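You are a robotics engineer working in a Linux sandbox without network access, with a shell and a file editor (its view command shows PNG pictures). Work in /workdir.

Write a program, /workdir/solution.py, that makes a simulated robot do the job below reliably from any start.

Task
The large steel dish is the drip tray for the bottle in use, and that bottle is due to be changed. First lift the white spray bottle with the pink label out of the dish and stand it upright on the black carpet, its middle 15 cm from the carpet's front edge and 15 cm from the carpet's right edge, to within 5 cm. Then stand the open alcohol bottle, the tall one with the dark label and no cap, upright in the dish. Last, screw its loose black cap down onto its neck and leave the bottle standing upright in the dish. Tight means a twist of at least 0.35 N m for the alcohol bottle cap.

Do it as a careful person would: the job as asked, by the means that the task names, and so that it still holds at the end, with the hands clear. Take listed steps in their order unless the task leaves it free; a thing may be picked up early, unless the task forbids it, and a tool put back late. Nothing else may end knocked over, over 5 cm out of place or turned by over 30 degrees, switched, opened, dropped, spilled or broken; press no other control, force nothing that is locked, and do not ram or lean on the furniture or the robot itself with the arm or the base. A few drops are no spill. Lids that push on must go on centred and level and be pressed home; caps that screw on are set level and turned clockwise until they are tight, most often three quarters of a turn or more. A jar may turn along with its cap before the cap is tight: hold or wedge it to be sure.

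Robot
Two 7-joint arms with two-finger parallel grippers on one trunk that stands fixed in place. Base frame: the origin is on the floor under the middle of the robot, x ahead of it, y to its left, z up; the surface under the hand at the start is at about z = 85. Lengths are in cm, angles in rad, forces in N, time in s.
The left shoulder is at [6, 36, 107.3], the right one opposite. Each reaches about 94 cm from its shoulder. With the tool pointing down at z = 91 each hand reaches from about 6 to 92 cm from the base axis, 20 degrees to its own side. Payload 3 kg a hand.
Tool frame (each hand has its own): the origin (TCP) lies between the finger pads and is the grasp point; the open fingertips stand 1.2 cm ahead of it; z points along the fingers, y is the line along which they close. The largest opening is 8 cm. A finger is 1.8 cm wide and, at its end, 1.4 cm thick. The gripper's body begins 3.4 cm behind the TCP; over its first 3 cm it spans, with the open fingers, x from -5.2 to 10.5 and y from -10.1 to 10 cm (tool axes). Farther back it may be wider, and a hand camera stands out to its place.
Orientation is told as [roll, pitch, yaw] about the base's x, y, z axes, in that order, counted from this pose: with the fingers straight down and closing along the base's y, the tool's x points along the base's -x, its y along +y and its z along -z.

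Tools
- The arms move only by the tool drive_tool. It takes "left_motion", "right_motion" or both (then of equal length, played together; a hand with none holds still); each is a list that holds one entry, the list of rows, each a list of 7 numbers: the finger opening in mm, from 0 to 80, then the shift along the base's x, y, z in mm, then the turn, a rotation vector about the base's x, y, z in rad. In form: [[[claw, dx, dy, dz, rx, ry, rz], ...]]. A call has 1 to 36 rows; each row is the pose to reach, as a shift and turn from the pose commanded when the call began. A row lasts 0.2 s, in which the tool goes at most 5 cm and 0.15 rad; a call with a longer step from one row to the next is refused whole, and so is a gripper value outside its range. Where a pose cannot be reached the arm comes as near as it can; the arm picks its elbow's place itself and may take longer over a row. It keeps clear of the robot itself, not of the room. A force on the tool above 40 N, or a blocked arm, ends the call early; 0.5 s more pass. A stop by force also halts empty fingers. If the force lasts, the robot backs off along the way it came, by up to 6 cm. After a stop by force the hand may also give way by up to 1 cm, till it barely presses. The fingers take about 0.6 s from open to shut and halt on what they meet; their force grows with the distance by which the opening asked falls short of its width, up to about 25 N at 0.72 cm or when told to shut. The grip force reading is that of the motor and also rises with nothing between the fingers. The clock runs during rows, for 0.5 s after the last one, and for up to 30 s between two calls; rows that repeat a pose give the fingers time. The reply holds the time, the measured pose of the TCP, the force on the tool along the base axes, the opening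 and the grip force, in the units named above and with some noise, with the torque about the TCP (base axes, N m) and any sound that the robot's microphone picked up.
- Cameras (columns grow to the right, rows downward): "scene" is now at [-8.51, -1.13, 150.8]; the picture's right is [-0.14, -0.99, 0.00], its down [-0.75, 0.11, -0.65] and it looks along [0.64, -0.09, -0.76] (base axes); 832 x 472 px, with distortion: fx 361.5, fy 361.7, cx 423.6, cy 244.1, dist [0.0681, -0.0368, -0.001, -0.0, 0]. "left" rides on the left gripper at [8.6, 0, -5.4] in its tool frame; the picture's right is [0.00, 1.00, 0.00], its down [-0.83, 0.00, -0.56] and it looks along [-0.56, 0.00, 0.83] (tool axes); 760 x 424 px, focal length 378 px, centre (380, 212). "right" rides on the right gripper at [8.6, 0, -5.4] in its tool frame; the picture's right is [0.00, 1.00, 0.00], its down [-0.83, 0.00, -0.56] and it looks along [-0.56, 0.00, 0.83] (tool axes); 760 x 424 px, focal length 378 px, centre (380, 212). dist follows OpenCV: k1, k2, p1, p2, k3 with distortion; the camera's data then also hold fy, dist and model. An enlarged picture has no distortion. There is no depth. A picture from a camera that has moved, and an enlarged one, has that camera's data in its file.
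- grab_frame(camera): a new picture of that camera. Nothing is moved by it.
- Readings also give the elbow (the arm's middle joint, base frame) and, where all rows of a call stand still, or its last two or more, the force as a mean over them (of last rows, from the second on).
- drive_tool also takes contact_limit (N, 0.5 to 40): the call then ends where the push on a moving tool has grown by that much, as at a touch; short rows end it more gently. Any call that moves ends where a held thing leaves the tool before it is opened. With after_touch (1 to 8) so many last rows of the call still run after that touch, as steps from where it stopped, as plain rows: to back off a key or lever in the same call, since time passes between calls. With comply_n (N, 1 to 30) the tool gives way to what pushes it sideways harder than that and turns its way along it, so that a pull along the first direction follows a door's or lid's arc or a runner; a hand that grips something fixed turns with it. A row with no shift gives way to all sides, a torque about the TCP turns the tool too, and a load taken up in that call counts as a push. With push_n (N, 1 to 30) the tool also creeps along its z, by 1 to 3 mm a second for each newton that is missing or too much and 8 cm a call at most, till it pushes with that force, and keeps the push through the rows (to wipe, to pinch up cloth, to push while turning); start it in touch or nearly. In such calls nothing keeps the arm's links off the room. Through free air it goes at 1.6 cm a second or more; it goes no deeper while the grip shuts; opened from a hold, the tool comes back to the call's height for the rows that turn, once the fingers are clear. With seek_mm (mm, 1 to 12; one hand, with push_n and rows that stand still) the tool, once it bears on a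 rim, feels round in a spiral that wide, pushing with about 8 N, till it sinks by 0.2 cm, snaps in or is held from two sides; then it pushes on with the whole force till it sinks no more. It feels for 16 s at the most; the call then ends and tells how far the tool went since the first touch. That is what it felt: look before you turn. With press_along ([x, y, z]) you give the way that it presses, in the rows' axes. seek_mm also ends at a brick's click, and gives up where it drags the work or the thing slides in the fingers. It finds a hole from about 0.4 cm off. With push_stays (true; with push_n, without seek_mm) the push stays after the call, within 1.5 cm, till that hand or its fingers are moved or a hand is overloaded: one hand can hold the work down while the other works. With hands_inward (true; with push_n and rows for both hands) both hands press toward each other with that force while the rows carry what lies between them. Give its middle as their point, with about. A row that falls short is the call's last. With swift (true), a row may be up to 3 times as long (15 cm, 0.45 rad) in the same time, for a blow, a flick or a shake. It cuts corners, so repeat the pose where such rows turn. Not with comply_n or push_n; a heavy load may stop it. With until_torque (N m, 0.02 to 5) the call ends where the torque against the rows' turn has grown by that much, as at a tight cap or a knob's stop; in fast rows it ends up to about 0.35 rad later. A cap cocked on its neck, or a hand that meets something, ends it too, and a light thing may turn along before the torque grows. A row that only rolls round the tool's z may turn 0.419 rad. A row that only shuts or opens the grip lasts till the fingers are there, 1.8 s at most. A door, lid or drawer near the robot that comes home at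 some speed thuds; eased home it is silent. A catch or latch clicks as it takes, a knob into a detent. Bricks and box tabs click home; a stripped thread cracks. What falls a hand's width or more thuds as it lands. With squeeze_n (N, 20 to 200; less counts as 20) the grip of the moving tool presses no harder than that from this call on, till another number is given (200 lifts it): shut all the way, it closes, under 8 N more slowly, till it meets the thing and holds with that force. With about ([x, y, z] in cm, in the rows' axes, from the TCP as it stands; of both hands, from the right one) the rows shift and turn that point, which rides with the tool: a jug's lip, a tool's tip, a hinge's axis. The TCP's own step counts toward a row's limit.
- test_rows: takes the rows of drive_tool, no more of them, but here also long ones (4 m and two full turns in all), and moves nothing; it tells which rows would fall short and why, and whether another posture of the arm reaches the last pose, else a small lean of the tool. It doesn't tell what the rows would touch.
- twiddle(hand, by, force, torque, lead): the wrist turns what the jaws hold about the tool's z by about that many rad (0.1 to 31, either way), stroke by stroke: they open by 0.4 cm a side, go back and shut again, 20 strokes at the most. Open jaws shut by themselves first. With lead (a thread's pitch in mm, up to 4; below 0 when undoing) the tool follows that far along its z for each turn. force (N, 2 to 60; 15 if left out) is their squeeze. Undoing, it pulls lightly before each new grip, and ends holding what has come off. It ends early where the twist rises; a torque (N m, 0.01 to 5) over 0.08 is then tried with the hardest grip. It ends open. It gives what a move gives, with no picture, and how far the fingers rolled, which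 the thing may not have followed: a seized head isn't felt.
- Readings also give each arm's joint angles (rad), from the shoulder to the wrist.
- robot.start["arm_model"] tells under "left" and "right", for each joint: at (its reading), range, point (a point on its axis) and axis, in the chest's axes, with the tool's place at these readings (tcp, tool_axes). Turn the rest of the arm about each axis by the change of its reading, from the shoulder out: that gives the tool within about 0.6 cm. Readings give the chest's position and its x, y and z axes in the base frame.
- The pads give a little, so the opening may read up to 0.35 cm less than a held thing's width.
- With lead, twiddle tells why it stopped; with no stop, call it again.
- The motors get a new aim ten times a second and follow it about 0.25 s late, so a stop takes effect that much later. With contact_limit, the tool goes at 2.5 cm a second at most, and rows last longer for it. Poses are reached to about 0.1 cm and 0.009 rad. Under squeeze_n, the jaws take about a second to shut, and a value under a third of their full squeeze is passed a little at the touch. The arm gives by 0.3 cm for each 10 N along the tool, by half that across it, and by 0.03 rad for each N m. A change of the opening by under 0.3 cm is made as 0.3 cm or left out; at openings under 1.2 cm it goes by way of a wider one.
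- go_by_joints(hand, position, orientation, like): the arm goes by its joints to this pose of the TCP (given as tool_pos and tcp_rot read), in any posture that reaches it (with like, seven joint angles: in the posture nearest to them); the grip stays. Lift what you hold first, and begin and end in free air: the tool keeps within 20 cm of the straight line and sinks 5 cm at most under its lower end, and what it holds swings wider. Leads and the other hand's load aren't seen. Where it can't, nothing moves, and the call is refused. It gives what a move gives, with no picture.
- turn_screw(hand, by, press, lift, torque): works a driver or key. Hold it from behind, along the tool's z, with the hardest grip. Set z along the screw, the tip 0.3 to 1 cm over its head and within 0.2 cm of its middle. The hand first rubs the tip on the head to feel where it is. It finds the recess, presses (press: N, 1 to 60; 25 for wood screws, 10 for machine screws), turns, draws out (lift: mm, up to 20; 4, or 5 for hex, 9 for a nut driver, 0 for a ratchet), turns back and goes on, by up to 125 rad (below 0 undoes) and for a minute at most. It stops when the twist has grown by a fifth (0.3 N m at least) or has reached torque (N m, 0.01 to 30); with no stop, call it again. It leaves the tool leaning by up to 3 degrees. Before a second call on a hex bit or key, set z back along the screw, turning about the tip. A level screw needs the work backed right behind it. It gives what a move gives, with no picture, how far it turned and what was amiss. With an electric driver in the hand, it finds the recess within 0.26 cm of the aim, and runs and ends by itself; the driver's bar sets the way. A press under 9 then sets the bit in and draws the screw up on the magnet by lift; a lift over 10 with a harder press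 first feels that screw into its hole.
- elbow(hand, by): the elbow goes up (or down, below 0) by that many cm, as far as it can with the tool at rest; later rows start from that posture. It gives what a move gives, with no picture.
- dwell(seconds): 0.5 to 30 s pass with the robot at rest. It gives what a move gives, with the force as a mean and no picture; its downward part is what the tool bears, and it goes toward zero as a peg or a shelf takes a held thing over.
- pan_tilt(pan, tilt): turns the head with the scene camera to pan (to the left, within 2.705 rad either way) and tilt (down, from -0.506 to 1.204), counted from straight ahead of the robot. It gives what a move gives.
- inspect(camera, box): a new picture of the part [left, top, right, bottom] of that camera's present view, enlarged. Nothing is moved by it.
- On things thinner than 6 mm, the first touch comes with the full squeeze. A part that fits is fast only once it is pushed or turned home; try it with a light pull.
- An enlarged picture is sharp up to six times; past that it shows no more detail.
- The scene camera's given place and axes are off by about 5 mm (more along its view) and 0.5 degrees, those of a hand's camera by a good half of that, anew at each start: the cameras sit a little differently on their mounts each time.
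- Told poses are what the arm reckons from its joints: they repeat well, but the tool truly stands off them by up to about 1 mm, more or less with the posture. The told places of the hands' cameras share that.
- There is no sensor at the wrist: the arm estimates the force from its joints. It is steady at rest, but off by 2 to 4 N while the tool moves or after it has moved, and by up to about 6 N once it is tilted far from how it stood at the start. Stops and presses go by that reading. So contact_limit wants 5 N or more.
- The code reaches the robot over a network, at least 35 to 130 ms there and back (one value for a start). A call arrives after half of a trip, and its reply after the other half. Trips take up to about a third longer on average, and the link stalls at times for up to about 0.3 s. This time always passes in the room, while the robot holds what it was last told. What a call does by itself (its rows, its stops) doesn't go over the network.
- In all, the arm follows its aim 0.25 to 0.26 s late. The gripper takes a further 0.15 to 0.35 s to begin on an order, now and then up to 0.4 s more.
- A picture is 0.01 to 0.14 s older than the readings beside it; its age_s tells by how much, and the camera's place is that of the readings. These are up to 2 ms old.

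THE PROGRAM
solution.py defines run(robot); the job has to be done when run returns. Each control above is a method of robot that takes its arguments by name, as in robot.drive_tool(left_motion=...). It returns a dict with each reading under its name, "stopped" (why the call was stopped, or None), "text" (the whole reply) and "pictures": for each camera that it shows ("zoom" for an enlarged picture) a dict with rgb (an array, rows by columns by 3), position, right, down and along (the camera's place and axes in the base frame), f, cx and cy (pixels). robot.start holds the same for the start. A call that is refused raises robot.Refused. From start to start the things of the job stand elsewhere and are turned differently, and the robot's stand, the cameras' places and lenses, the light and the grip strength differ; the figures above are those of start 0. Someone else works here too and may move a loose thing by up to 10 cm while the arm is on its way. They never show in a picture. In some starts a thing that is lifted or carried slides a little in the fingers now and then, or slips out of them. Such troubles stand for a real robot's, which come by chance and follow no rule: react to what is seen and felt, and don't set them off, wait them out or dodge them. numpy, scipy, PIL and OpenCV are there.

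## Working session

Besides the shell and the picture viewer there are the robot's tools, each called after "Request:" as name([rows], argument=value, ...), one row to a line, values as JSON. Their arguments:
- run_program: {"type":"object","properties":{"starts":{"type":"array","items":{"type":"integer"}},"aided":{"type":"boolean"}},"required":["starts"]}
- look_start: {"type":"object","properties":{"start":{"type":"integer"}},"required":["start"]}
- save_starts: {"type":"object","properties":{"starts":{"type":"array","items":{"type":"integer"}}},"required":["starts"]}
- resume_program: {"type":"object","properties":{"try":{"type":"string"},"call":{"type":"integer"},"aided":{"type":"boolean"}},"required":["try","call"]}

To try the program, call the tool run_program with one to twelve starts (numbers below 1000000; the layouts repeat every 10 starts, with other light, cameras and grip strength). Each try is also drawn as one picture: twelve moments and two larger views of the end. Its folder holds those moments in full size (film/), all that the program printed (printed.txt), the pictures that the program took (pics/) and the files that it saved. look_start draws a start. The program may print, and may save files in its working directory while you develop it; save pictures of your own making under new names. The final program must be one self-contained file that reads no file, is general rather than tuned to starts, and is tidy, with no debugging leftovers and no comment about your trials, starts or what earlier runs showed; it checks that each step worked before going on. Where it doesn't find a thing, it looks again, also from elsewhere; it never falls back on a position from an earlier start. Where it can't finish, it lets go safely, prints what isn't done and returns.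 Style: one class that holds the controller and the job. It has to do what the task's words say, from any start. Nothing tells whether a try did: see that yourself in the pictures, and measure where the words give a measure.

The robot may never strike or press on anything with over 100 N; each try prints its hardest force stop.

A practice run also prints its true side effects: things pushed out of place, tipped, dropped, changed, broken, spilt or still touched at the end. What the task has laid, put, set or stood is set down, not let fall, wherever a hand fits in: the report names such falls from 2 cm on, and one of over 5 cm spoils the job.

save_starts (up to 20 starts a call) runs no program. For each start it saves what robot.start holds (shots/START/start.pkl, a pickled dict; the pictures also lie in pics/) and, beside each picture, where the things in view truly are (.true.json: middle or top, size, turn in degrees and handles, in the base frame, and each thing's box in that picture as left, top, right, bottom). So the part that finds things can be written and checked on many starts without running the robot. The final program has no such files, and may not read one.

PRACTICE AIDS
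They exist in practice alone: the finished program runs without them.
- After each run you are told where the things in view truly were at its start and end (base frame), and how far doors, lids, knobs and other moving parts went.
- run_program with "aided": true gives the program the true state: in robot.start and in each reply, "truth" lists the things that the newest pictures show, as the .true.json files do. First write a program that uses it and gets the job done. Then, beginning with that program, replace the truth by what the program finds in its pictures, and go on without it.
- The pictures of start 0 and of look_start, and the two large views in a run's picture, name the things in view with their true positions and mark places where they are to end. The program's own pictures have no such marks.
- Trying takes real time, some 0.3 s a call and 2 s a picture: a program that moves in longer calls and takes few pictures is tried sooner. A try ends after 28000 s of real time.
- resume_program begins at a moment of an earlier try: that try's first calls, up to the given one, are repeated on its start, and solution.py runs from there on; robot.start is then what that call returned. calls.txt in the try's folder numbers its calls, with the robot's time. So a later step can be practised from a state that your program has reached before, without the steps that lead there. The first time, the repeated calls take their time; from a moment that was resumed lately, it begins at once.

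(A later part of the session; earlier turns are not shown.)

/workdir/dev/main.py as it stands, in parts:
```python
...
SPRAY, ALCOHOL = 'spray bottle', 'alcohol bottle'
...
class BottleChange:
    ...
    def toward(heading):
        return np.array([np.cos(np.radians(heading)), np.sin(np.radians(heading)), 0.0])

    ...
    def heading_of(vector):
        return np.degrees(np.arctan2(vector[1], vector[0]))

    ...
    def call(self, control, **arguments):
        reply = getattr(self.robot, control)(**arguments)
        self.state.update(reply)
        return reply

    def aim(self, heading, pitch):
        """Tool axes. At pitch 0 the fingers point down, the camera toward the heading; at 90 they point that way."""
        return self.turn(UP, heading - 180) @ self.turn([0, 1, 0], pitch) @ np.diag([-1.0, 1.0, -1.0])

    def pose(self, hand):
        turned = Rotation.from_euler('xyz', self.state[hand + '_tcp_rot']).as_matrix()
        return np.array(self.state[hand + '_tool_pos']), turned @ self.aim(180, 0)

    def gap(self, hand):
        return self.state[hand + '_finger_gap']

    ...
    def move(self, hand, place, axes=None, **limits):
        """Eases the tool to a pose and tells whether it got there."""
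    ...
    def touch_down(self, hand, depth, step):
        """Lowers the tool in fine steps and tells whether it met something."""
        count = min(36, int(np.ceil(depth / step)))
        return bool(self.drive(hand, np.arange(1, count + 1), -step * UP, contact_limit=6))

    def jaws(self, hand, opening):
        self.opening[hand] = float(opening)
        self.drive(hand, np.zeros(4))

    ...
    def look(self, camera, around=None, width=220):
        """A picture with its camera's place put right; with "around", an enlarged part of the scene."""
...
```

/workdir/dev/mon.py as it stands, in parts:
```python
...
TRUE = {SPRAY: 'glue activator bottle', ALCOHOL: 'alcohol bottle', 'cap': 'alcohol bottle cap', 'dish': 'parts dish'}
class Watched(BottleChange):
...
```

View /tmp/m.png

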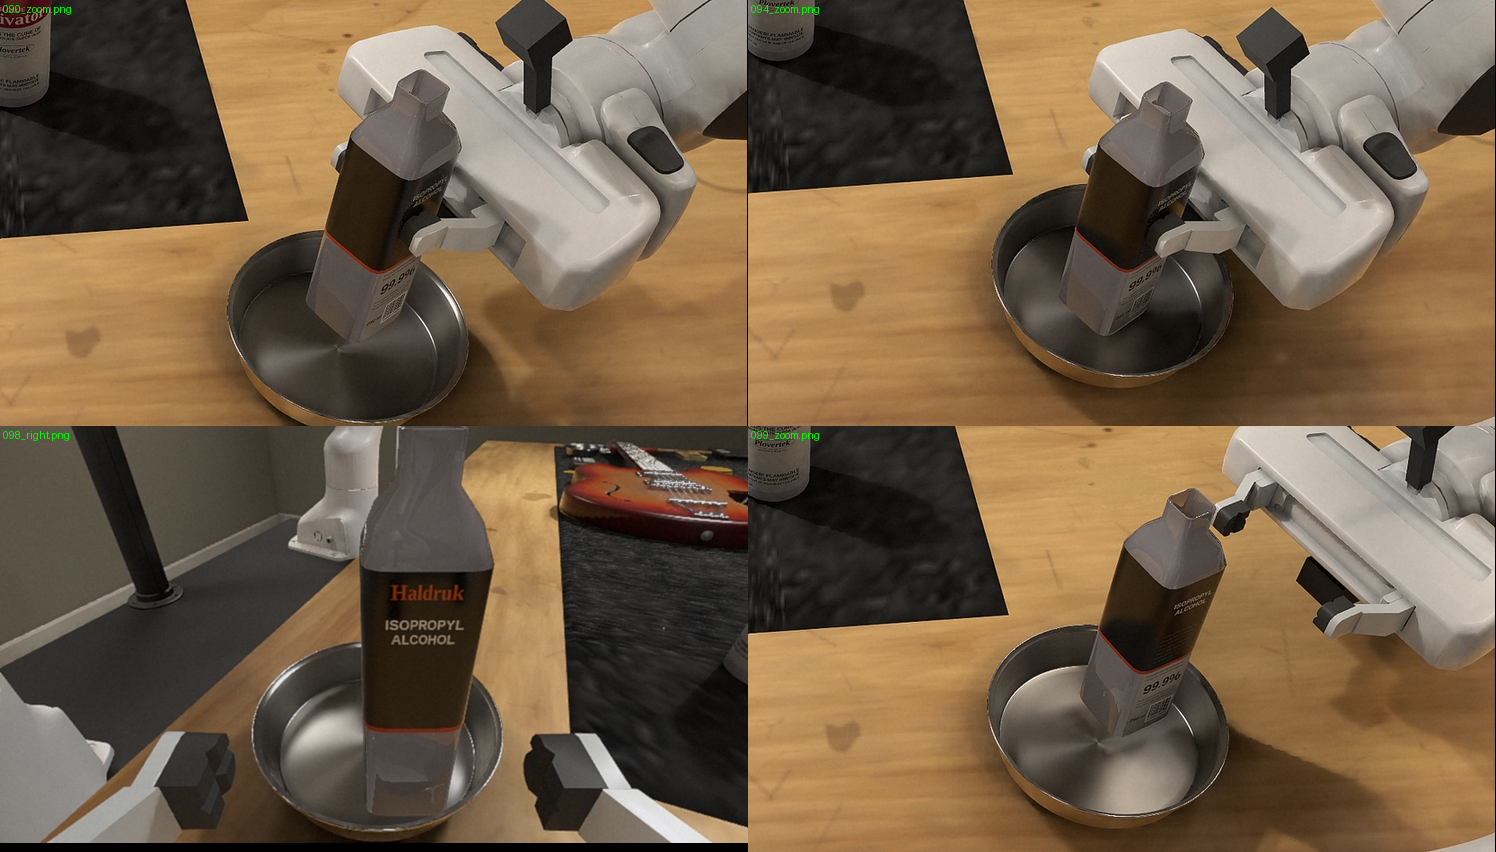

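```bash
cd /workdir/dev; sed -n 74,80p ../runs/010_start1/calls.txt; cat > e1.py <<'E'
def run(robot):
    w=Watched(robot); w.opening['right']=0.; w.look('scene')
    def tell(tag):
        t=w.T[TRUE[ALCOHOL]]; p,R=w.pose('right'); print(tag,'gap',w.gap('right'),w.state['right_finger_force'],'in tool',(R.T@(np.array(t['centre'])-p)).round(1),t['yaw'],t['tilt'],w.state['right_ft_force'],w.state['right_moment'])
    tell('start')
    for o in (46,50,54,58,62,70,80):
        w.jaws('right',o); tell(o)
    for k in range(3):
        w.jaws('right',0); tell('shut'); w.call('dwell',seconds=5); w.jaws('right',80); tell('open')
E
cat main.py mon.py e1.py > ../solution.py
```

```text
74 109.8 s inspect
75 110.5 s inspect
76 115.9 s drive_tool
77 116.0 s inspect
78 118.5 s drive_tool
79 123.5 s drive_tool
80 123.6 s grab_frame
```

Request:
resume_program(try="010_start1", call=77, aided=true)

```text
start 1: the program ran to its end; ended at 156 s after 17 calls; force stops 0; side effects: none; picture: runs/011_start1/film.png
truly, at the start (base frame, cm): glue activator bottle middle [35.2, -25.0, 95.6], turned -90.0 degrees; black bench carpet top [64.0, 0.0, 85.6], turned -90.0 degrees; alcohol bottle middle [35.1, -12.8, 94.2], turned 58.0 degrees; parts dish top [35.2, -25.0, 86.4], turned -90.0 degrees; activator spray button middle [35.2, -25.0, 105.9], slid to -0.0 (shut 0.0, open 0.4); steel parts dish middle [35.2, -25.0, 87.1], turned -90.0 degrees; alcohol bottle cap middle [35.0, 10.0, 85.8], turned -90.0 degrees
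truly, at the end (base frame, cm): glue activator bottle middle [62.7, -6.3, 94.8], turned -118.0 degrees; black bench carpet top [64.0, 0.0, 85.6], turned -90.0 degrees; alcohol bottle middle [35.4, -25.5, 95.6], turned 42.0 degrees; parts dish top [35.2, -25.0, 86.4], turned -90.0 degrees; steel parts dish middle [35.2, -25.0, 87.1], turned -90.0 degrees; activator spray button middle [62.7, -6.3, 105.1], slid to -0.0 (shut 0.0, open 0.4); alcohol bottle cap middle [35.0, 10.0, 85.8], turned -90.0 degrees
truly, parts that move: activator spray button slides from 0 (shut) to 4 (open) mm: -0 at the start, -0 to -0 on the way, -0 at the end; multimeter dial turns from 0 (shut) to 180 (open) degrees: 0 at the start, 0 to 0 on the way, 0 at the end
start gap 4.8 37.6 in tool [-1.1 -0.   0.1] 31.0 1 [0.9, -1.9, -1.0] [-0.02, -0.06, -0.11]
46 gap 4.8 20.0 in tool [-1.1 -0.   0.1] 31.0 1 [0.7, -1.9, -1.6] [-0.01, -0.03, -0.13]
50 gap 4.91 34.1 in tool [-1.1  0.  -0.6] 43.0 0 [1.2, -1.1, -1.6] [-0.12, -0.13, -0.1]
54 gap 5.42 0.1 in tool [-1.1 -0.1 -0.5] 43.0 0 [1.3, -1.4, -1.6] [-0.16, -0.1, -0.11]
58 gap 5.81 0.0 in tool [-1.1 -0.1 -0.5] 43.0 0 [1.1, -1.4, -1.7] [-0.14, -0.1, -0.12]
62 gap 6.2 0.0 in tool [-1.1 -0.1 -0.5] 43.0 0 [1.2, -1.6, -1.8] [-0.14, -0.1, -0.12]
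70 gap 7.02 0.1 in tool [-1.1 -0.1 -0.5] 43.0 0 [1.0, -1.3, -1.8] [-0.14, -0.1, -0.13]
80 gap 8.0 0.0 in tool [-1.1 -0.1 -0.5] 43.0 0 [1.1, -1.5, -1.8] [-0.14, -0.11, -0.12]
shut gap 4.91 37.6 in tool [-1.1  0.  -0.6] 42.0 0 [1.1, -1.4, -1.9] [-0.14, -0.06, -0.12]
open gap 8.0 0.1 in tool [-1.1 -0.1 -0.6] 42.0 0 [0.8, -1.2, -2.4] [0.01, 0.05, -0.13]
shut gap 4.91 37.6 in tool [-1.1 -0.  -0.6] 42.0 0 [2.3, -1.9, -3.2] [0.24, 0.03, -0.05]
open gap 8.0 0.1 in tool [-1.1 -0.  -0.6] 42.0 0 [2.6, -1.9, -3.3] [0.25, 0.04, -0.03]
shut gap 4.91 37.8 in tool [-1.1 -0.  -0.6] 42.0 0 [2.3, -1.7, -3.3] [0.24, 0.05, -0.05]
open gap 8.0 0.1 in tool [-1.1  0.  -0.6] 42.0 0 [2.8, -2.0, -3.3] [0.24, 0.05, -0.03]
```

```bash
cd /workdir/dev; cat > e1.py <<'E'
def run(robot):
    w=Watched(robot); w.opening['right']=0.; w.look('right')
    def tell(tag):
        t=w.T[TRUE[ALCOHOL]]; p,R=w.pose('right'); print(tag,'gap',w.gap('right'),w.state['right_finger_force'],(R.T@(np.array(t['centre'])-p)).round(1),t['yaw'],t['tilt'],w.state['right_moment'][2])
    tell('start')
    for o in (47,50,53,57,62,80):
        w.jaws('right',o); tell(o)
    p,R=w.pose('right'); h=w.heading_of(R[:,2]); w.move('left',[42,10,122])
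    for dh,sq in ((0,200),(-8,200),(-16,200),(-22,200),(-8,20),(-16,20),(-22,20)):
        t=w.T[TRUE[ALCOHOL]]; f=(t['yaw']-h+45)%90-45+h
        w.move('right',np.r_[t['centre'][:2],96.8],w.aim(np.clip(f+dh,100,140),90),squeeze_n=sq)
        w.jaws('right',0); w.call('dwell',seconds=20); tell(f'shut {dh} {sq}'); w.jaws('right',80); tell('  open')
E
cat main.py mon.py e1.py > ../solution.py
```

```text
(no output)
```

Request:
resume_program(try="010_start17", call=139, aided=true)

```text
start 17: the program ran to its end; ended at 438 s after 36 calls; force stops 0; side effects: none; picture: runs/012_start17/film.png
truly, at the start (base frame, cm): glue activator bottle middle [40.2, -20.0, 95.6], turned -90.0 degrees; black bench carpet top [69.0, 5.0, 85.6], turned -90.0 degrees; alcohol bottle middle [40.1, 8.9, 94.2], turned -16.0 degrees; parts dish top [40.2, -20.0, 86.4], turned -90.0 degrees; activator spray button middle [40.2, -20.0, 105.9], slid to -0.0 (shut 0.0, open 0.4); alcohol bottle cap middle [40.0, 15.0, 85.8], turned -90.0 degrees; steel parts dish middle [40.2, -20.0, 87.1], turned -90.0 degrees
truly, at the end (base frame, cm): glue activator bottle middle [67.9, -1.3, 94.8], turned -118.0 degrees; black bench carpet top [69.0, 5.0, 85.6], turned -90.0 degrees; alcohol bottle middle [39.9, -20.0, 95.6], turned 47.0 degrees; parts dish top [40.2, -20.0, 86.4], turned -90.0 degrees; alcohol bottle cap middle [39.9, -20.0, 104.3], turned 3.0 degrees; steel parts dish middle [40.2, -20.0, 87.1], turned -90.0 degrees; activator spray button middle [67.9, -1.3, 105.1], slid to -0.0 (shut 0.0, open 0.4)
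truly, parts that move: activator spray button slides from 0 (shut) to 4 (open) mm: -0 at the start, -0 to -0 on the way, -0 at the end; multimeter dial turns from 0 (shut) to 180 (open) degrees: 0 at the start, 0 to 0 on the way, 0 at the end
start gap 4.54 45.0 [0.2 0.  0. ] 48.0 0 -0.26
47 gap 4.74 0.1 [0.2 0.1 0.1] 48.0 0 -0.32
50 gap 5.04 0.0 [0.2 0.1 0.1] 48.0 0 -0.33
53 gap 5.34 0.1 [0.2 0.1 0.1] 48.0 0 -0.34
57 gap 5.74 0.1 [0.2 0.1 0.1] 48.0 0 -0.33
62 gap 6.24 0.1 [0.2 0.1 0.1] 48.0 0 -0.34
80 gap 8.0 0.1 [0.2 0.1 0.1] 48.0 0 -0.33
shut 0 200 gap 4.54 44.9 [-1.2  0.  -0. ] 48.0 0 -0.42
  open gap 8.0 0.2 [-1.2  0.  -0. ] 48.0 0 -0.42
shut -8 200 gap 4.72 44.5 [-1.2 -0.   0. ] 48.0 0 -0.56
  open gap 8.0 0.1 [-1.2 -0.   0. ] 48.0 0 -0.56
shut -16 200 gap 4.91 45.0 [-1.2 -0.  -0. ] 48.0 0 -0.48
  open gap 8.0 0.2 [-1.2 -0.  -0. ] 48.0 0 -0.49
shut -22 200 gap 4.98 45.3 [-1.2  0.  -0.1] 48.0 0 -0.52
  open gap 7.97 0.1 [-1.2 -0.  -0.1] 48.0 0 -0.58
shut -8 20 gap 4.74 17.0 [-1.2  0.   0. ] 47.0 0 -0.43
  open gap 8.0 0.1 [-1.2  0.   0. ] 47.0 0 -0.43
shut -16 20 gap 4.94 17.0 [-1.2 -0.  -0.1] 47.0 0 -0.4
  open gap 8.0 0.1 [-1.2 -0.  -0.1] 47.0 0 -0.4
shut -22 20 gap 4.99 18.4 [-1.2 -0.   0.1] 47.0 0 -0.39
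  open gap 8.0 0.1 [-1.2 -0.   0.1] 47.0 0 -0.39
```

```bash
cd /workdir/dev; cat > e1.py <<'E'
def run(robot):
    w=Watched(robot); w.opening['right']=0.; w.look('scene')
    def tell(tag):
        t=w.T[TRUE[ALCOHOL]]; p,R=w.pose('right'); print(tag,'gap',w.gap('right'),w.state['right_finger_force'],(R.T@(np.array(t['centre'])-p)).round(1),t['centre'],t['yaw'],t['tilt'])
    tell('start'); w.jaws('right',80); tell('open'); w.look('right'); w.look('scene',np.array([35,-25,96.]),120)
    w.call('dwell',seconds=3); tell('dwell')
    p,R=w.pose('right')
    for k in range(1,6):
        w.move('right',p-k*0.8*R[:,2]); tell(k)
E
cat main.py mon.py e1.py > ../solution.py
```

```text
(no output)
```

Request:
resume_program(try="010_start1", call=77, aided=true)

```text
start 1: the program ran to its end; ended at 127 s after 10 calls; force stops 0; side effects: none; picture: runs/013_start1/film.png
truly, at the start (base frame, cm): glue activator bottle middle [35.2, -25.0, 95.6], turned -90.0 degrees; black bench carpet top [64.0, 0.0, 85.6], turned -90.0 degrees; alcohol bottle middle [35.1, -12.8, 94.2], turned 58.0 degrees; parts dish top [35.2, -25.0, 86.4], turned -90.0 degrees; activator spray button middle [35.2, -25.0, 105.9], slid to -0.0 (shut 0.0, open 0.4); steel parts dish middle [35.2, -25.0, 87.1], turned -90.0 degrees; alcohol bottle cap middle [35.0, 10.0, 85.8], turned -90.0 degrees
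truly, at the end (base frame, cm): glue activator bottle middle [62.7, -6.3, 94.8], turned -118.0 degrees; black bench carpet top [64.0, 0.0, 85.6], turned -90.0 degrees; alcohol bottle middle [37.8, -27.2, 95.6], turned 21.0 degrees; parts dish top [35.2, -25.0, 86.4], turned -90.0 degrees; steel parts dish middle [35.2, -25.0, 87.1], turned -90.0 degrees; activator spray button middle [62.7, -6.3, 105.1], slid to -0.0 (shut 0.0, open 0.4); alcohol bottle cap middle [35.0, 10.0, 85.8], turned -90.0 degrees; cored solder wire middle [77.7, -39.9, 85.1], turned -87.0 degrees
truly, parts that move: activator spray button slides from 0 (shut) to 4 (open) mm: -0 at the start, -0 to -0 on the way, -0 at the end
start gap 4.8 37.6 [-1.1 -0.   0.1] [35.1, -24.9, 95.6] 31.0 1
open gap 7.96 0.1 [-1.1  1.5 -0.7] [36.8, -25.1, 95.6] 49.0 0
dwell gap 7.96 0.0 [-1.1  1.5 -0.7] [36.8, -25.1, 95.6] 50.0 0
1 gap 8.0 0.7 [-1.1  1.4 -0.7] [37.1, -25.9, 95.6] 50.0 0
2 gap 7.96 0.0 [-1.1  1.5 -0.6] [37.4, -26.6, 95.6] 50.0 0
3 gap 7.96 0.1 [-1.1  1.5 -0.7] [37.6, -27.3, 95.6] 49.0 0
4 gap 7.96 0.0 [-1.1  1.4 -0.3] [37.8, -27.7, 95.6] 41.0 0
5 gap 8.0 0.1 [-1.   1.7  1. ] [37.8, -27.2, 95.6] 21.0 0
```

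```bash
cd /workdir/dev; cat > e1.py <<'E'
def run(robot):
    w=Watched(robot); w.look('scene'); rng=np.random.default_rng(1)
    def rel():
        t=w.T[TRUE[ALCOHOL]]; p,R=w.pose('right'); return (R.T@(np.array(t['centre'])-p)).round(1),t['yaw']
    for sq in (200,22,200,22):
        out=[]
        for k in range(14):
            t=w.T[TRUE[ALCOHOL]]; f=(t['yaw']-120+45)%90-45+120; h=np.clip(f+rng.uniform(-15,15),100,138)
            w.move('right',np.r_[t['centre'][:2],96.8]-rng.uniform(-.2,.4)*w.toward(h),w.aim(h,90),squeeze_n=sq)
            w.jaws('right',0); w.move('right',[40.2,-20,97.8],w.aim(np.clip(120-(f-h),100,138),90)); w.touch_down('right',2.5,0.2)
            a,y=rel(); w.jaws('right',80); b,y2=rel(); d=np.linalg.norm(b-a); out.append(round(float(d),1))
            if abs(b[1])>1.2:
                p,R=w.pose('right'); w.move('right',p-0.7*R[:,2]); c,_=rel(); out.append(f'(skew {f-h:.0f} follows {0.7-(c-b)[2]:.1f})')
                w.move('right',p+b[1]*R[:,1])
        print(sq,out)
E
cat main.py mon.py e1.py > ../solution.py
```

```text
(no output)
```

Request:
resume_program(try="010_start17", call=94, aided=true)

```text
start 17: the program ran to its end; ended at 612 s after 283 calls; force stops 0; side effects: none; picture: runs/014_start17/film.png
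truly, at the start (base frame, cm): glue activator bottle middle [40.2, -20.0, 95.6], turned -90.0 degrees; black bench carpet top [69.0, 5.0, 85.6], turned -90.0 degrees; alcohol bottle middle [40.1, 8.9, 94.2], turned -16.0 degrees; parts dish top [40.2, -20.0, 86.4], turned -90.0 degrees; activator spray button middle [40.2, -20.0, 105.9], slid to -0.0 (shut 0.0, open 0.4); alcohol bottle cap middle [40.0, 15.0, 85.8], turned -90.0 degrees; steel parts dish middle [40.2, -20.0, 87.1], turned -90.0 degrees
truly, at the end (base frame, cm): glue activator bottle middle [67.9, -1.3, 94.8], turned -118.0 degrees; black bench carpet top [69.0, 5.0, 85.6], turned -90.0 degrees; alcohol bottle middle [40.3, -20.1, 95.6], turned 29.0 degrees; parts dish top [40.2, -20.0, 86.4], turned -90.0 degrees; steel parts dish middle [40.2, -20.0, 87.1], turned -90.0 degrees; activator spray button middle [67.9, -1.3, 105.1], slid to -0.0 (shut 0.0, open 0.4); alcohol bottle cap middle [40.0, 15.0, 85.8], turned -90.0 degrees
truly, parts that move: activator spray button slides from 0 (shut) to 4 (open) mm: -0 at the start, -0 to -0 on the way, -0 at the end; multimeter dial turns from 0 (shut) to 180 (open) degrees: 0 at the start, 0 to 0 on the way, 0 at the end
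200 [0.1, 0.2, 0.0, 0.0, 0.1, 0.0, 0.0, 0.0, 0.0, 0.1, 0.1, 0.1, 0.1, 0.1]
22 [0.0, 0.1, 0.1, 0.1, 0.0, 0.1, 0.0, 0.0, 0.0, 0.0, 0.0, 0.0, 0.0, 0.0]
200 [0.0, 0.0, 0.1, 0.0, 1.2, '(skew -10 follows 0.1)', 0.1, 0.1, 0.0, 0.2, 0.0, 0.0, 0.1, 0.1, 0.0]
22 [0.0, 0.0, 0.0, 0.0, 0.0, 0.0, 0.0, 0.0, 0.1, 0.0, 0.0, 0.0, 0.0, 0.0]
```

```bash
cd /workdir; ls; ls dev; wc -l dev/main.py dev/mon.py; sed -n 1,420p dev/main.py
```

```text
dev
pics
runs
shots
solution.py
start0
base.py
e1.py
g1.py
g2.py
g3.py
kin.py
main.py
mon.py
mont.py
p1.py
p2.py
p3.py
p4.py
p5.py
per.py
reach.py
see.py
t1.py
t2.py
t3.py
t4.py
t5.py
t6.py
t7.py
t8.py
t9.py
vis.py
  771 dev/main.py
   58 dev/mon.py
  829 total
"""Changes the bottle in the drip tray: spray bottle onto the carpet, alcohol bottle into the dish, cap screwed on.

Things are found by their colours and then measured by laying their outlines on the edges in a picture. The right
hand carries the bottles low and in short, watched steps, and holds the alcohol bottle while the left screws its cap.
"""
import itertools

import cv2
import numpy as np
from scipy.spatial.transform import Rotation

UP = np.array([0.0, 0.0, 1.0])
SPRAY, ALCOHOL = 'spray bottle', 'alcohol bottle'

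# Heights in the base frame, cm.
TABLE, CARPET, DISH_FLOOR, DISH_RIM = 85.0, 85.6, 86.4, 89.2
ABOVE_ALL = 115.0
# The right hand takes bottles from the side: heights above the foot, and distances from which it looks first.
CARRY_GRIP, HOLD_GRIP, HIGHEST_GRIP = 10.4, 9.0, 13.0
FAR, NEAR = 11.0, 6.0
# The left hand takes the cap from above: TCP over the cap's foot, and over a top that it looks at.
CAP_GRIP, CAP_HEIGHT, NECK_HEIGHT, LOOK_DOWN = 1.45, 1.7, 18.4, 8.2
CAP_TORQUE = 0.6
# Places (x, y, z) and headings of the left hand: where it waits, and from where it helps to search.
LEFT_REST = ((48, 30, 125), 180)
LEFT_LOOKOUTS = [((40, 32, 125), 90), ((32, 28, 122), 140)]
# The level right hand seen from above, as circles: (ahead of the TCP, to the side, radius).
HAND_PLAN = np.array([(0, 0, 3), (-1, 4.5, 1.8), (-1, -4.5, 1.8), (-6, 7.5, 3), (-6, 3, 3), (-6, -3, 3), (-6, -7.5, 3),
                      (-13, 0, 6), (-20, 0, 6.5), (-27, 0, 7.5)])

# Shapes in cm from the middle of a thing's foot. A ring is (height, half width, corner radius).
# "sides" are runs of rings that make the silhouette, "near" rings show on the camera's side, "whole" rings all round.
SHAPES = {
    SPRAY: dict(
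        sides=[[(0.5, 2.82, 2.82), (14.8, 2.82, 2.82), (15.5, 2.55, 2.55), (16.87, 1.33, 1.33), (18.47, 1.33, 1.33)],
               [(19.0, 0.75, 0.75), (20.2, 0.75, 0.75)]],
        near=[(0.4, 2.8, 2.8), (14.82, 2.82, 2.82), (16.87, 1.33, 1.33), (19.0, 0.75, 0.75)],
        whole=[(18.47, 1.33, 1.33)]),
    ALCOHOL: dict(
        sides=[[(0.3, 2.28, 1.0), (14.4, 2.28, 1.0), (15.5, 1.95, 0.85), (16.9, 1.0, 0.42), (18.4, 1.0, 0.42)]],
        near=[(6.85, 2.28, 1.0), (7.1, 2.28, 1.0), (14.5, 2.28, 1.0)],
        whole=[(18.4, 1.02, 0.42)]),
    'neck': dict(whole=[(0.0, 1.04, 0.4), (0.0, 0.92, 0.32)]),
    'cap': dict(sides=[[(0.0, 1.65, 1.65), (1.6, 1.65, 1.65)]], near=[(0.0, 1.65, 1.65)], whole=[(1.7, 1.62, 1.62)]),
    'dish': dict(whole=[(4.2, 7.45, 7.45), (4.2, 7.2, 7.2)]),
    'fingers': dict(lines=[((0.88, 4.25, 1.0), (0.88, 5.35, 1.02)), ((0.88, 4.97, -0.4), (0.88, 4.94, 0.95)),
                           ((0.88, 5.47, -0.4), (0.88, 5.44, 0.95)), ((0.88, 4.2, -0.52), (0.88, 4.8, -0.52)),
                           ((0.88, 4.95, -0.72), (0.88, 5.46, -1.51)), ((0.88, 5.7, -0.68), (0.88, 6.2, -1.45)),
                           ((0.75, 4.84, -0.55), (-0.4, 4.82, -0.55))]),
}
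# How far a shape's match must stand out to count as seen.
SEEN = {SPRAY: 0.38, ALCOHOL: 0.43, 'neck': 0.45, 'cap': 0.55, 'dish': 0.3, 'fingers': 0.5, 'carpet': 0.7}
# Colour bands of a thing: (colour, radius, lowest and highest level, shift toward the camera).
COLOURS = {
    SPRAY: [('pink', 0.8, 9.5, 13.5, 2.6), ('pale', 0.5, 16.0, 18.0, 1.0), ('pale', 1.0, 4.0, 6.5, 2.6)],
    ALCOHOL: [('dark', 1.0, 8.5, 13.0, 2.3), ('pale', 0.5, 15.5, 18.0, 1.0), ('pale', 1.0, 2.0, 5.0, 2.3),
                       ('wood', 5.0, 0.0, 2.0, 0.0)],
    'cap': [('grey', 1.2, 0.6, 1.6, 0.0), ('wood', 2.8, 0.5, 1.0, 0.0), ('wood', 4.0, 0.5, 1.0, 0.0)],
    'dish': [('pale', 6.2, 2.5, 3.5, 0.0), ('pale', 4.5, 3.0, 4.0, 0.0), ('wood', 9.2, 1.5, 2.5, 0.0)],
}


class BottleChange:
    """Controller and job. Lengths are in cm; headings are in degrees, counted from the base's x axis."""

    def __init__(self, robot):
        self.robot = robot
        self.state = dict(robot.start)
        self.opening = dict(left=80.0, right=80.0)
        self.holding = dict(left=None, right=None)
        self.camera_error = dict(left=np.zeros(3), right=np.zeros(3), scene=np.zeros(3))
        self.scene_aligned = False
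        self.overview = None
        self.place, self.axes = {}, {}
        self.in_hand = {}

    # ---------------------------------------------------------------- geometry

    @staticmethod
    def turn(axis, degrees):
        return Rotation.from_rotvec(np.radians(degrees) * np.asarray(axis)).as_matrix()

    @staticmethod
    def toward(heading):
        return np.array([np.cos(np.radians(heading)), np.sin(np.radians(heading)), 0.0])

    @staticmethod
    def heading_of(vector):
        return np.degrees(np.arctan2(vector[1], vector[0]))

    @staticmethod
    def project(view, points):
        ray = np.asarray(points, float) - view['position']
        depth = np.maximum(ray @ view['along'], 0.1)
        x, y = ray @ view['right'] / depth, ray @ view['down'] / depth
        if 'dist' in view:
            square = np.minimum(x * x + y * y, 2.0)
            gain = 1 + view['dist'][0] * square + view['dist'][1] * square ** 2
            x, y = x * gain, y * gain
        return np.stack([view['cx'] + view['f'] * x, view['cy'] + view.get('fy', view['f']) * y], -1)

    @staticmethod
    def ring(height, half, corner, count=72):
        """Points and outward normals round a square with rounded corners (a circle if corner equals half)."""
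        angle = (np.arange(count) + 0.5) * 2 * np.pi / count
        ray = np.c_[np.cos(angle), np.sin(angle)]
        edge = ray * half * 1.2
        for _ in range(4):
            point = ray * np.linalg.norm(edge, axis=1, keepdims=True)
            inner = np.clip(point, corner - half, half - corner)
            normal = (point - inner) / np.linalg.norm(point - inner, axis=1, keepdims=True)
            edge = inner + corner * normal
        return np.c_[edge, np.full(count, height)], np.c_[normal, np.zeros(count)]

    def outline(self, name, eye):
        """Points and directions of the edges that a thing shows to an eye, all in the thing's own frame."""
        shape, points, tangents = SHAPES[name], [], []
        for line in shape.get('lines', []):
            for a, b in (np.array(line), np.array(line) * [1, -1, 1]):
                points.append(np.linspace(a, b, 12))
                tangents.append(np.tile(b - a, (12, 1)))
        for ring in shape.get('near', []) + shape.get('whole', []):
            point, normal = self.ring(*ring)
            sight = (eye - point)[:, :2]
            seen = (ring in shape['whole']) | ((normal[:, :2] * sight).sum(1) > 0.15 * np.linalg.norm(sight, axis=1))
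            points.append(point[seen])
            tangents.append(np.cross(UP, normal[seen]))
        for side in shape.get('sides', []):
            for low, high in zip(side, side[1:]):
                (a, normal), (b, _) = self.ring(*low, 360), self.ring(*high, 360)
                facing = (np.cross(np.cross(UP, normal), b - a) * (eye - a)).sum(1) > 0
                steps = np.linspace(0, 1, int(3 * (high[0] - low[0])) + 4)[1:-1, None]
                for i in np.flatnonzero(facing != np.roll(facing, 1)):
                    points.append(a[i] + steps * (b[i] - a[i]))
                    tangents.append(np.tile(b[i] - a[i], (len(steps), 1)))
        return np.vstack(points), np.vstack(tangents)

    # ---------------------------------------------------------------- reading pictures

    @staticmethod
    def edge_distances(view):
        """For each of 16 directions, every pixel's distance to the nearest edge that runs that way."""
        if 'edges' not in view:
            image = cv2.GaussianBlur(np.sqrt(view['rgb'].astype(np.float32) + 4), (0, 0), 1.2)
            gx, gy = cv2.Sobel(image, -1, 1, 0), cv2.Sobel(image, -1, 0, 1)
            xx, yy, xy = (gx * gx).sum(2), (gy * gy).sum(2), (gx * gy).sum(2)
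            angle = 0.5 * np.arctan2(2 * xy, xx - yy)
            size = 100 * np.sqrt(0.5 * (xx + yy + np.hypot(2 * xy, xx - yy)))
            low = max(90.0, 1.8 * float(np.median(size)))
            thin = cv2.Canny(np.int16(size * np.cos(angle)), np.int16(size * np.sin(angle)), low, 1.6 * low,
                             L2gradient=True) > 0
            runs = [thin & (np.abs(np.sin(angle - k * np.pi / 16)) < 0.25) for k in range(16)]
            view['edges'] = np.minimum([cv2.distanceTransform(np.uint8(~run), cv2.DIST_L2, 5) for run in runs], 1e3)
        return view['edges']

    def match(self, view, name, place, axes, shifts, slack):
        """The share of a thing's outline that lies on edges of the picture, for each shift of its place."""
        points, tangents = self.outline(name, axes.T @ (view['position'] - place))
        points, tangents = place + points @ axes.T, tangents @ axes.T
        run = self.project(view, points + 0.01 * tangents) - self.project(view, points)
        way = np.round((np.arctan2(run[:, 1], run[:, 0]) / np.pi + 0.5) * 16).astype(int) % 16
        edges = self.edge_distances(view)
        column, row = np.moveaxis(self.project(view, points + shifts[:, None]), -1, 0)
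        inside = (column > 1) & (column < edges.shape[2] - 1) & (row > 1) & (row < edges.shape[1] - 1)
        gap = edges[way, np.where(inside, row, 0).astype(int), np.where(inside, column, 0).astype(int)]
        return (inside / (1 + (gap / slack) ** 2)).sum(1) / np.maximum(inside.sum(1), 0.6 * len(points))

    def fit(self, view, name, place, axes, reach, lines=np.eye(3)[:2], turns=(0,), about=UP, pivot=0.0):
        """Shifts a shape along some lines and turns it about a point on its axis until it lies best on the edges.

        Returns its place, its axes and how far the match stands out from that of the places round it (0 to 1)."""
        def grid(span, step):
            counts = np.round(np.broadcast_to(span, len(lines)) / step).astype(int)
            return step * np.array(list(itertools.product(*[range(-n, n + 1) for n in counts]))) @ lines

        def posed(angle):
            turned = self.turn(about, angle) @ axes
            return place + pivot * (axes[:, 2] - turned[:, 2]), turned

        pixel = np.linalg.norm(place - view['position']) / view['f']
        step, pitch = max(2.5 * pixel, np.max(reach) / 25), np.ptp(turns) / max(len(turns) - 1, 1)
        shifts = coarse = grid(reach, step)
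        for _ in range(5):
            slack = max(1.5, 0.6 * step / pixel)
            scores = np.array([self.match(view, name, *posed(angle), shifts, slack) for angle in turns])
            best_turn, best_shift = np.unravel_index(scores.argmax(), scores.shape)
            angle, shift = turns[best_turn], shifts[best_shift]
            step, pitch = step / 2, pitch / 2
            turns, shifts = np.unique(angle + pitch * np.arange(-2, 3)), shift + grid(3 * step, step)
        place, axes = posed(angle)
        chance = np.median(self.match(view, name, place, axes, coarse[::5], slack))
        return place + shift, axes, (scores.max() - chance) / (1 - chance)

    @staticmethod
    def colour_masks(view):
        """Sorts the pixels by colour, with the bench's wood as the white balance."""
        rgb = cv2.GaussianBlur(view['rgb'].astype(np.float32), (0, 0), 0.8) + 3
        warm = rgb[(rgb[..., 0] > 1.45 * rgb[..., 2]) & (rgb[..., 1] > 0.65 * rgb[..., 0])]
        if len(warm) > 1000:
            rgb *= [200, 160, 110] / np.median(warm[warm[:, 1] >= np.median(warm[:, 1])], axis=0)
        red, green, blue = np.moveaxis(rgb, -1, 0)
        grey = red < 1.5 * blue
        return dict(pink=(red > 1.9 * green) & (blue > 0.95 * green), dark=(green < 45) & (red < 60), grey=grey,
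                    pale=grey & (green > 52), black=grey & (green < 85), wood=~grey & (green > 45))

    def share(self, view, mask, points):
        """The share of each set of points that falls on a mask."""
        column, row = np.moveaxis(self.project(view, points).astype(int), -1, 0)
        inside = (column >= 0) & (column < mask.shape[1]) & (row >= 0) & (row < mask.shape[0])
        return (inside & mask[row * inside, column * inside]).mean(-1)

    def candidates(self, view, name):
        """The places on the bench where a thing's colours show, best first."""
        feet = np.stack(np.meshgrid(np.arange(18, 80, 0.5), np.arange(-50, 45, 0.5), [TABLE], indexing='ij'), -1)
        if name != 'dish':
            feet[..., 2] = self.ground(feet)
        sight = (view['position'] - feet) * [1, 1, 0]
        sight /= np.linalg.norm(sight, axis=-1, keepdims=True) + 1e-6
        masks, score = self.colour_masks(view), 1.0
        for colour, radius, low, high, shift in COLOURS[name]:
            band = np.vstack([self.ring(height, radius, radius, 12)[0] for height in np.linspace(low, high, 3)])
            score *= 0.1 + self.share(view, masks[colour], feet + shift * sight + band)
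        score = cv2.GaussianBlur(score, (0, 0), 1.0)
        peaks = (score == cv2.dilate(score, np.ones((11, 11)))) & (score > 0.1)
        return feet[peaks][np.argsort(-score[peaks]), 0]

    def carpet_corner(self, view):
        """The carpet's front right corner, its axes along the two edges, and how well those edges show."""
        corners = np.stack(np.meshgrid(np.arange(30, 80, 0.6), np.arange(-45, 20, 0.6), [CARPET], indexing='ij'), -1)
        masks, run, found = self.colour_masks(view), np.arange(2.0, 40.0, 1.5)[:, None], []
        for angle in range(-12, 13, 3):
            axes, score = self.turn(UP, angle), 0.0
            for colour, inset in (('black', 1.0), ('wood', -1.0)):
                edges = np.r_[run * [1, 0, 0] + [0, inset, 0], run * [0, 1, 0] + [inset, 0, 0]]
                score += self.share(view, masks[colour], corners + edges @ axes.T) / 2
            score = cv2.GaussianBlur(score, (0, 0), 1.0)
            found.append((corners.reshape(-1, 3)[score.argmax()], axes, score.max()))
        return max(found, key=lambda entry: entry[2])

    def ground(self, places):
        """The height of what lies under some places: the dish's floor, the carpet or the bare bench."""
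        places = np.asarray(places)
        height = np.full(places.shape[:-1], TABLE)
        if 'carpet' in self.place:
            height[(((places - self.place['carpet']) @ self.axes['carpet'])[..., :2] > 0).all(-1)] = CARPET
        if 'dish' in self.place:
            height[np.linalg.norm((places - self.place['dish'])[..., :2], axis=-1) < 6] = DISH_FLOOR
        return height

    # ---------------------------------------------------------------- moving

    def call(self, control, **arguments):
        reply = getattr(self.robot, control)(**arguments)
        self.state.update(reply)
        return reply

    def aim(self, heading, pitch):
        """Tool axes. At pitch 0 the fingers point down, the camera toward the heading; at 90 they point that way."""
        return self.turn(UP, heading - 180) @ self.turn([0, 1, 0], pitch) @ np.diag([-1.0, 1.0, -1.0])

    def pose(self, hand):
        turned = Rotation.from_euler('xyz', self.state[hand + '_tcp_rot']).as_matrix()
        return np.array(self.state[hand + '_tool_pos']), turned @ self.aim(180, 0)

    def gap(self, hand):
        return self.state[hand + '_finger_gap']

    def drive(self, hand, shares, shift=(0, 0, 0), twist=(0, 0, 0), **limits):
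        """Plays one row for each share of a shift and twist; tells why the call stopped early, if it did."""
        step = np.r_[10 * np.asarray(shift, float), twist]
        rows = [[self.opening[hand]] + (share * step).tolist() for share in shares]
        return self.call('drive_tool', **{hand + '_motion': [rows]}, **limits)['stopped']

    def move(self, hand, place, axes=None, **limits):
        """Eases the tool to a pose and tells whether it got there."""
        start, start_axes = self.pose(hand)
        axes = start_axes if axes is None else axes
        twist = Rotation.from_matrix(axes @ start_axes.T).as_rotvec()
        count = int(np.clip(np.ceil(max(np.linalg.norm(place - start) / 2, np.linalg.norm(twist) / 0.08)), 2, 36))
        time = np.arange(1, count + 1) / count
        self.drive(hand, time * time * (3 - 2 * time), place - start, twist, **limits)
        end, end_axes = self.pose(hand)
        return np.linalg.norm(end - place) < 0.5 and Rotation.from_matrix(axes @ end_axes.T).magnitude() < 0.04

    def creep(self, hand, place, axes=None):
        """Moves slowly among the things and stops at a touch; tells whether the tool got there."""
        return self.move(hand, place, axes, contact_limit=9)

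    def touch_down(self, hand, depth, step):
        """Lowers the tool in fine steps and tells whether it met something."""
        count = min(36, int(np.ceil(depth / step)))
        return bool(self.drive(hand, np.arange(1, count + 1), -step * UP, contact_limit=6))

    def jaws(self, hand, opening):
        self.opening[hand] = float(opening)
        self.drive(hand, np.zeros(4))

    def fly(self, hand, place, axes):
        """Rises above everything on the bench, then goes to a pose up there."""
        start = self.pose(hand)[0]
        if start[2] < ABOVE_ALL - 3:
            self.move(hand, np.r_[start[:2], ABOVE_ALL])
        return self.move(hand, place, axes) or self.move(hand, place, axes)

    def rest_left(self):
        self.fly('left', LEFT_REST[0], self.aim(LEFT_REST[1], 0))

    def rest_right(self):
        self.fly('right', (50, -38, ABOVE_ALL + 3), self.aim(125, 90))

    # ---------------------------------------------------------------- looking

    def look(self, camera, around=None, width=220):
        """A picture with its camera's place put right; with "around", an enlarged part of the scene."""
        if around is None:
            view = dict(self.call('grab_frame', camera=camera)['pictures'][camera])
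        else:
            half = np.array([0.5, 0.285]) * width
            middle = np.clip(self.project(self.overview, around), half, self.overview['rgb'].shape[1::-1] - half)
            box = np.r_[middle - half, middle + half].tolist()
            view = dict(self.call('inspect', camera=camera, box=box)['pictures']['zoom'])
        error = self.camera_error[camera]
        view['position'] = view['position'] - (error if camera == 'scene' else self.pose(camera)[1] @ error)
        if camera == 'scene' and around is None:
            self.overview = view
        return view

    def align_hand_camera(self, hand):
        """Learns how the camera sits on its mount from where it sees the open fingers."""
        for _ in range(4):
            tcp, tool = self.pose(hand)
            seen, _, score = self.fit(self.look(hand), 'fingers', tcp, tool, 1.1, lines=tool.T)
            if score > SEEN['fingers']:
                self.camera_error[hand] += tool.T @ (seen - tcp)
                return
            self.move(hand, tcp, self.turn(UP, -15) @ tool)
        raise RuntimeError(f'the {hand} camera does not show its fingers')

    def align_scene_camera(self, name):
        """Learns the scene camera's error from a bottle that stands between the shut fingers."""
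        known = self.place[name]
        if not self.scene_aligned and self.track(name):
            error = self.place[name] - known
            self.camera_error['scene'] += error
            self.place = {thing: place - error for thing, place in self.place.items()}
            self.scene_aligned = True

    def track(self, name, camera='scene', guess=None, reach=2.5):
        """Measures a standing thing near where it is thought to be; tells whether it is there."""
        guess = np.r_[(self.place[name] if guess is None else guess)[:2], TABLE]
        if name != 'dish':
            guess[2] = self.ground(guess)
        middle = guess + UP * (10 if name in (SPRAY, ALCOHOL) else 2)
        view = self.look(camera, middle if camera == 'scene' else None, 140 if name == 'cap' else 220)
        turns = np.arange(0, 90, 7.5) if name == ALCOHOL else (0,)
        place, axes, score = self.fit(view, name, guess, np.eye(3), reach, turns=turns)
        if score < SEEN[name] or np.abs(place - guess).max() > reach:
            return False
        self.place[name], self.axes[name] = place, axes
        return True

    def viewpoints(self):
        """Goes through ever more ways of looking at the bench and names the camera to use for each."""
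        yield 'scene'
        if not self.holding['right']:
            self.rest_right()
        if not self.holding['left']:
            self.rest_left()
        yield 'scene'
        if not self.holding['left']:
            for place, heading in LEFT_LOOKOUTS:
                self.fly('left', place, self.aim(heading, 0))
                yield 'left'
            self.rest_left()
        yield 'scene'

    def find(self, name):
        """Makes sure where a thing stands: at its last place, or else anywhere on the bench."""
        if name in self.place and self.track(name):
            return
        for camera in self.viewpoints():
            view = self.look(camera)
            if name == 'carpet':
                corner, axes, score = self.carpet_corner(view)
                found = score > SEEN[name]
                if found:
                    self.place[name], self.axes[name] = corner, axes
            else:
                found = any(self.track(name, camera, guess, 3.0) for guess in self.candidates(view, name)[:4])
            if found:
                if camera == 'left':
                    self.rest_left()
                return
        raise RuntimeError(f'the {name} is not to be seen standing on the bench')

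    def stays(self, *names):
        """Looks at things again and tells whether they all still stand where they were."""
        before = [self.place[name] for name in names]
        for name in names:
            self.find(name)
        return all(np.linalg.norm(self.place[name] - place) < 1.8 for name, place in zip(names, before))

    # ---------------------------------------------------------------- the bottles

    def goal(self, name):
        if name == SPRAY:
            return self.place['carpet'] + self.axes['carpet'] @ [15, 15, 0]
        return np.r_[self.place['dish'][:2], DISH_FLOOR]

    def off_goal(self, name):
        return np.linalg.norm((self.place[name] - self.goal(name))[:2])

    def skew(self, name, heading):
        """How far a bottle's flat faces are turned from a heading."""
        return (self.heading_of(self.axes[name][:, 0]) - heading + 45) % 90 - 45 if name == ALCOHOL else 0.0

    def crowding(self, name, poses):
        """A cost for the level hand coming close to the other bottle at some poses (x, y, heading)."""
        poses = np.asarray(poses)
        other = self.place[ALCOHOL if name == SPRAY else SPRAY]
```

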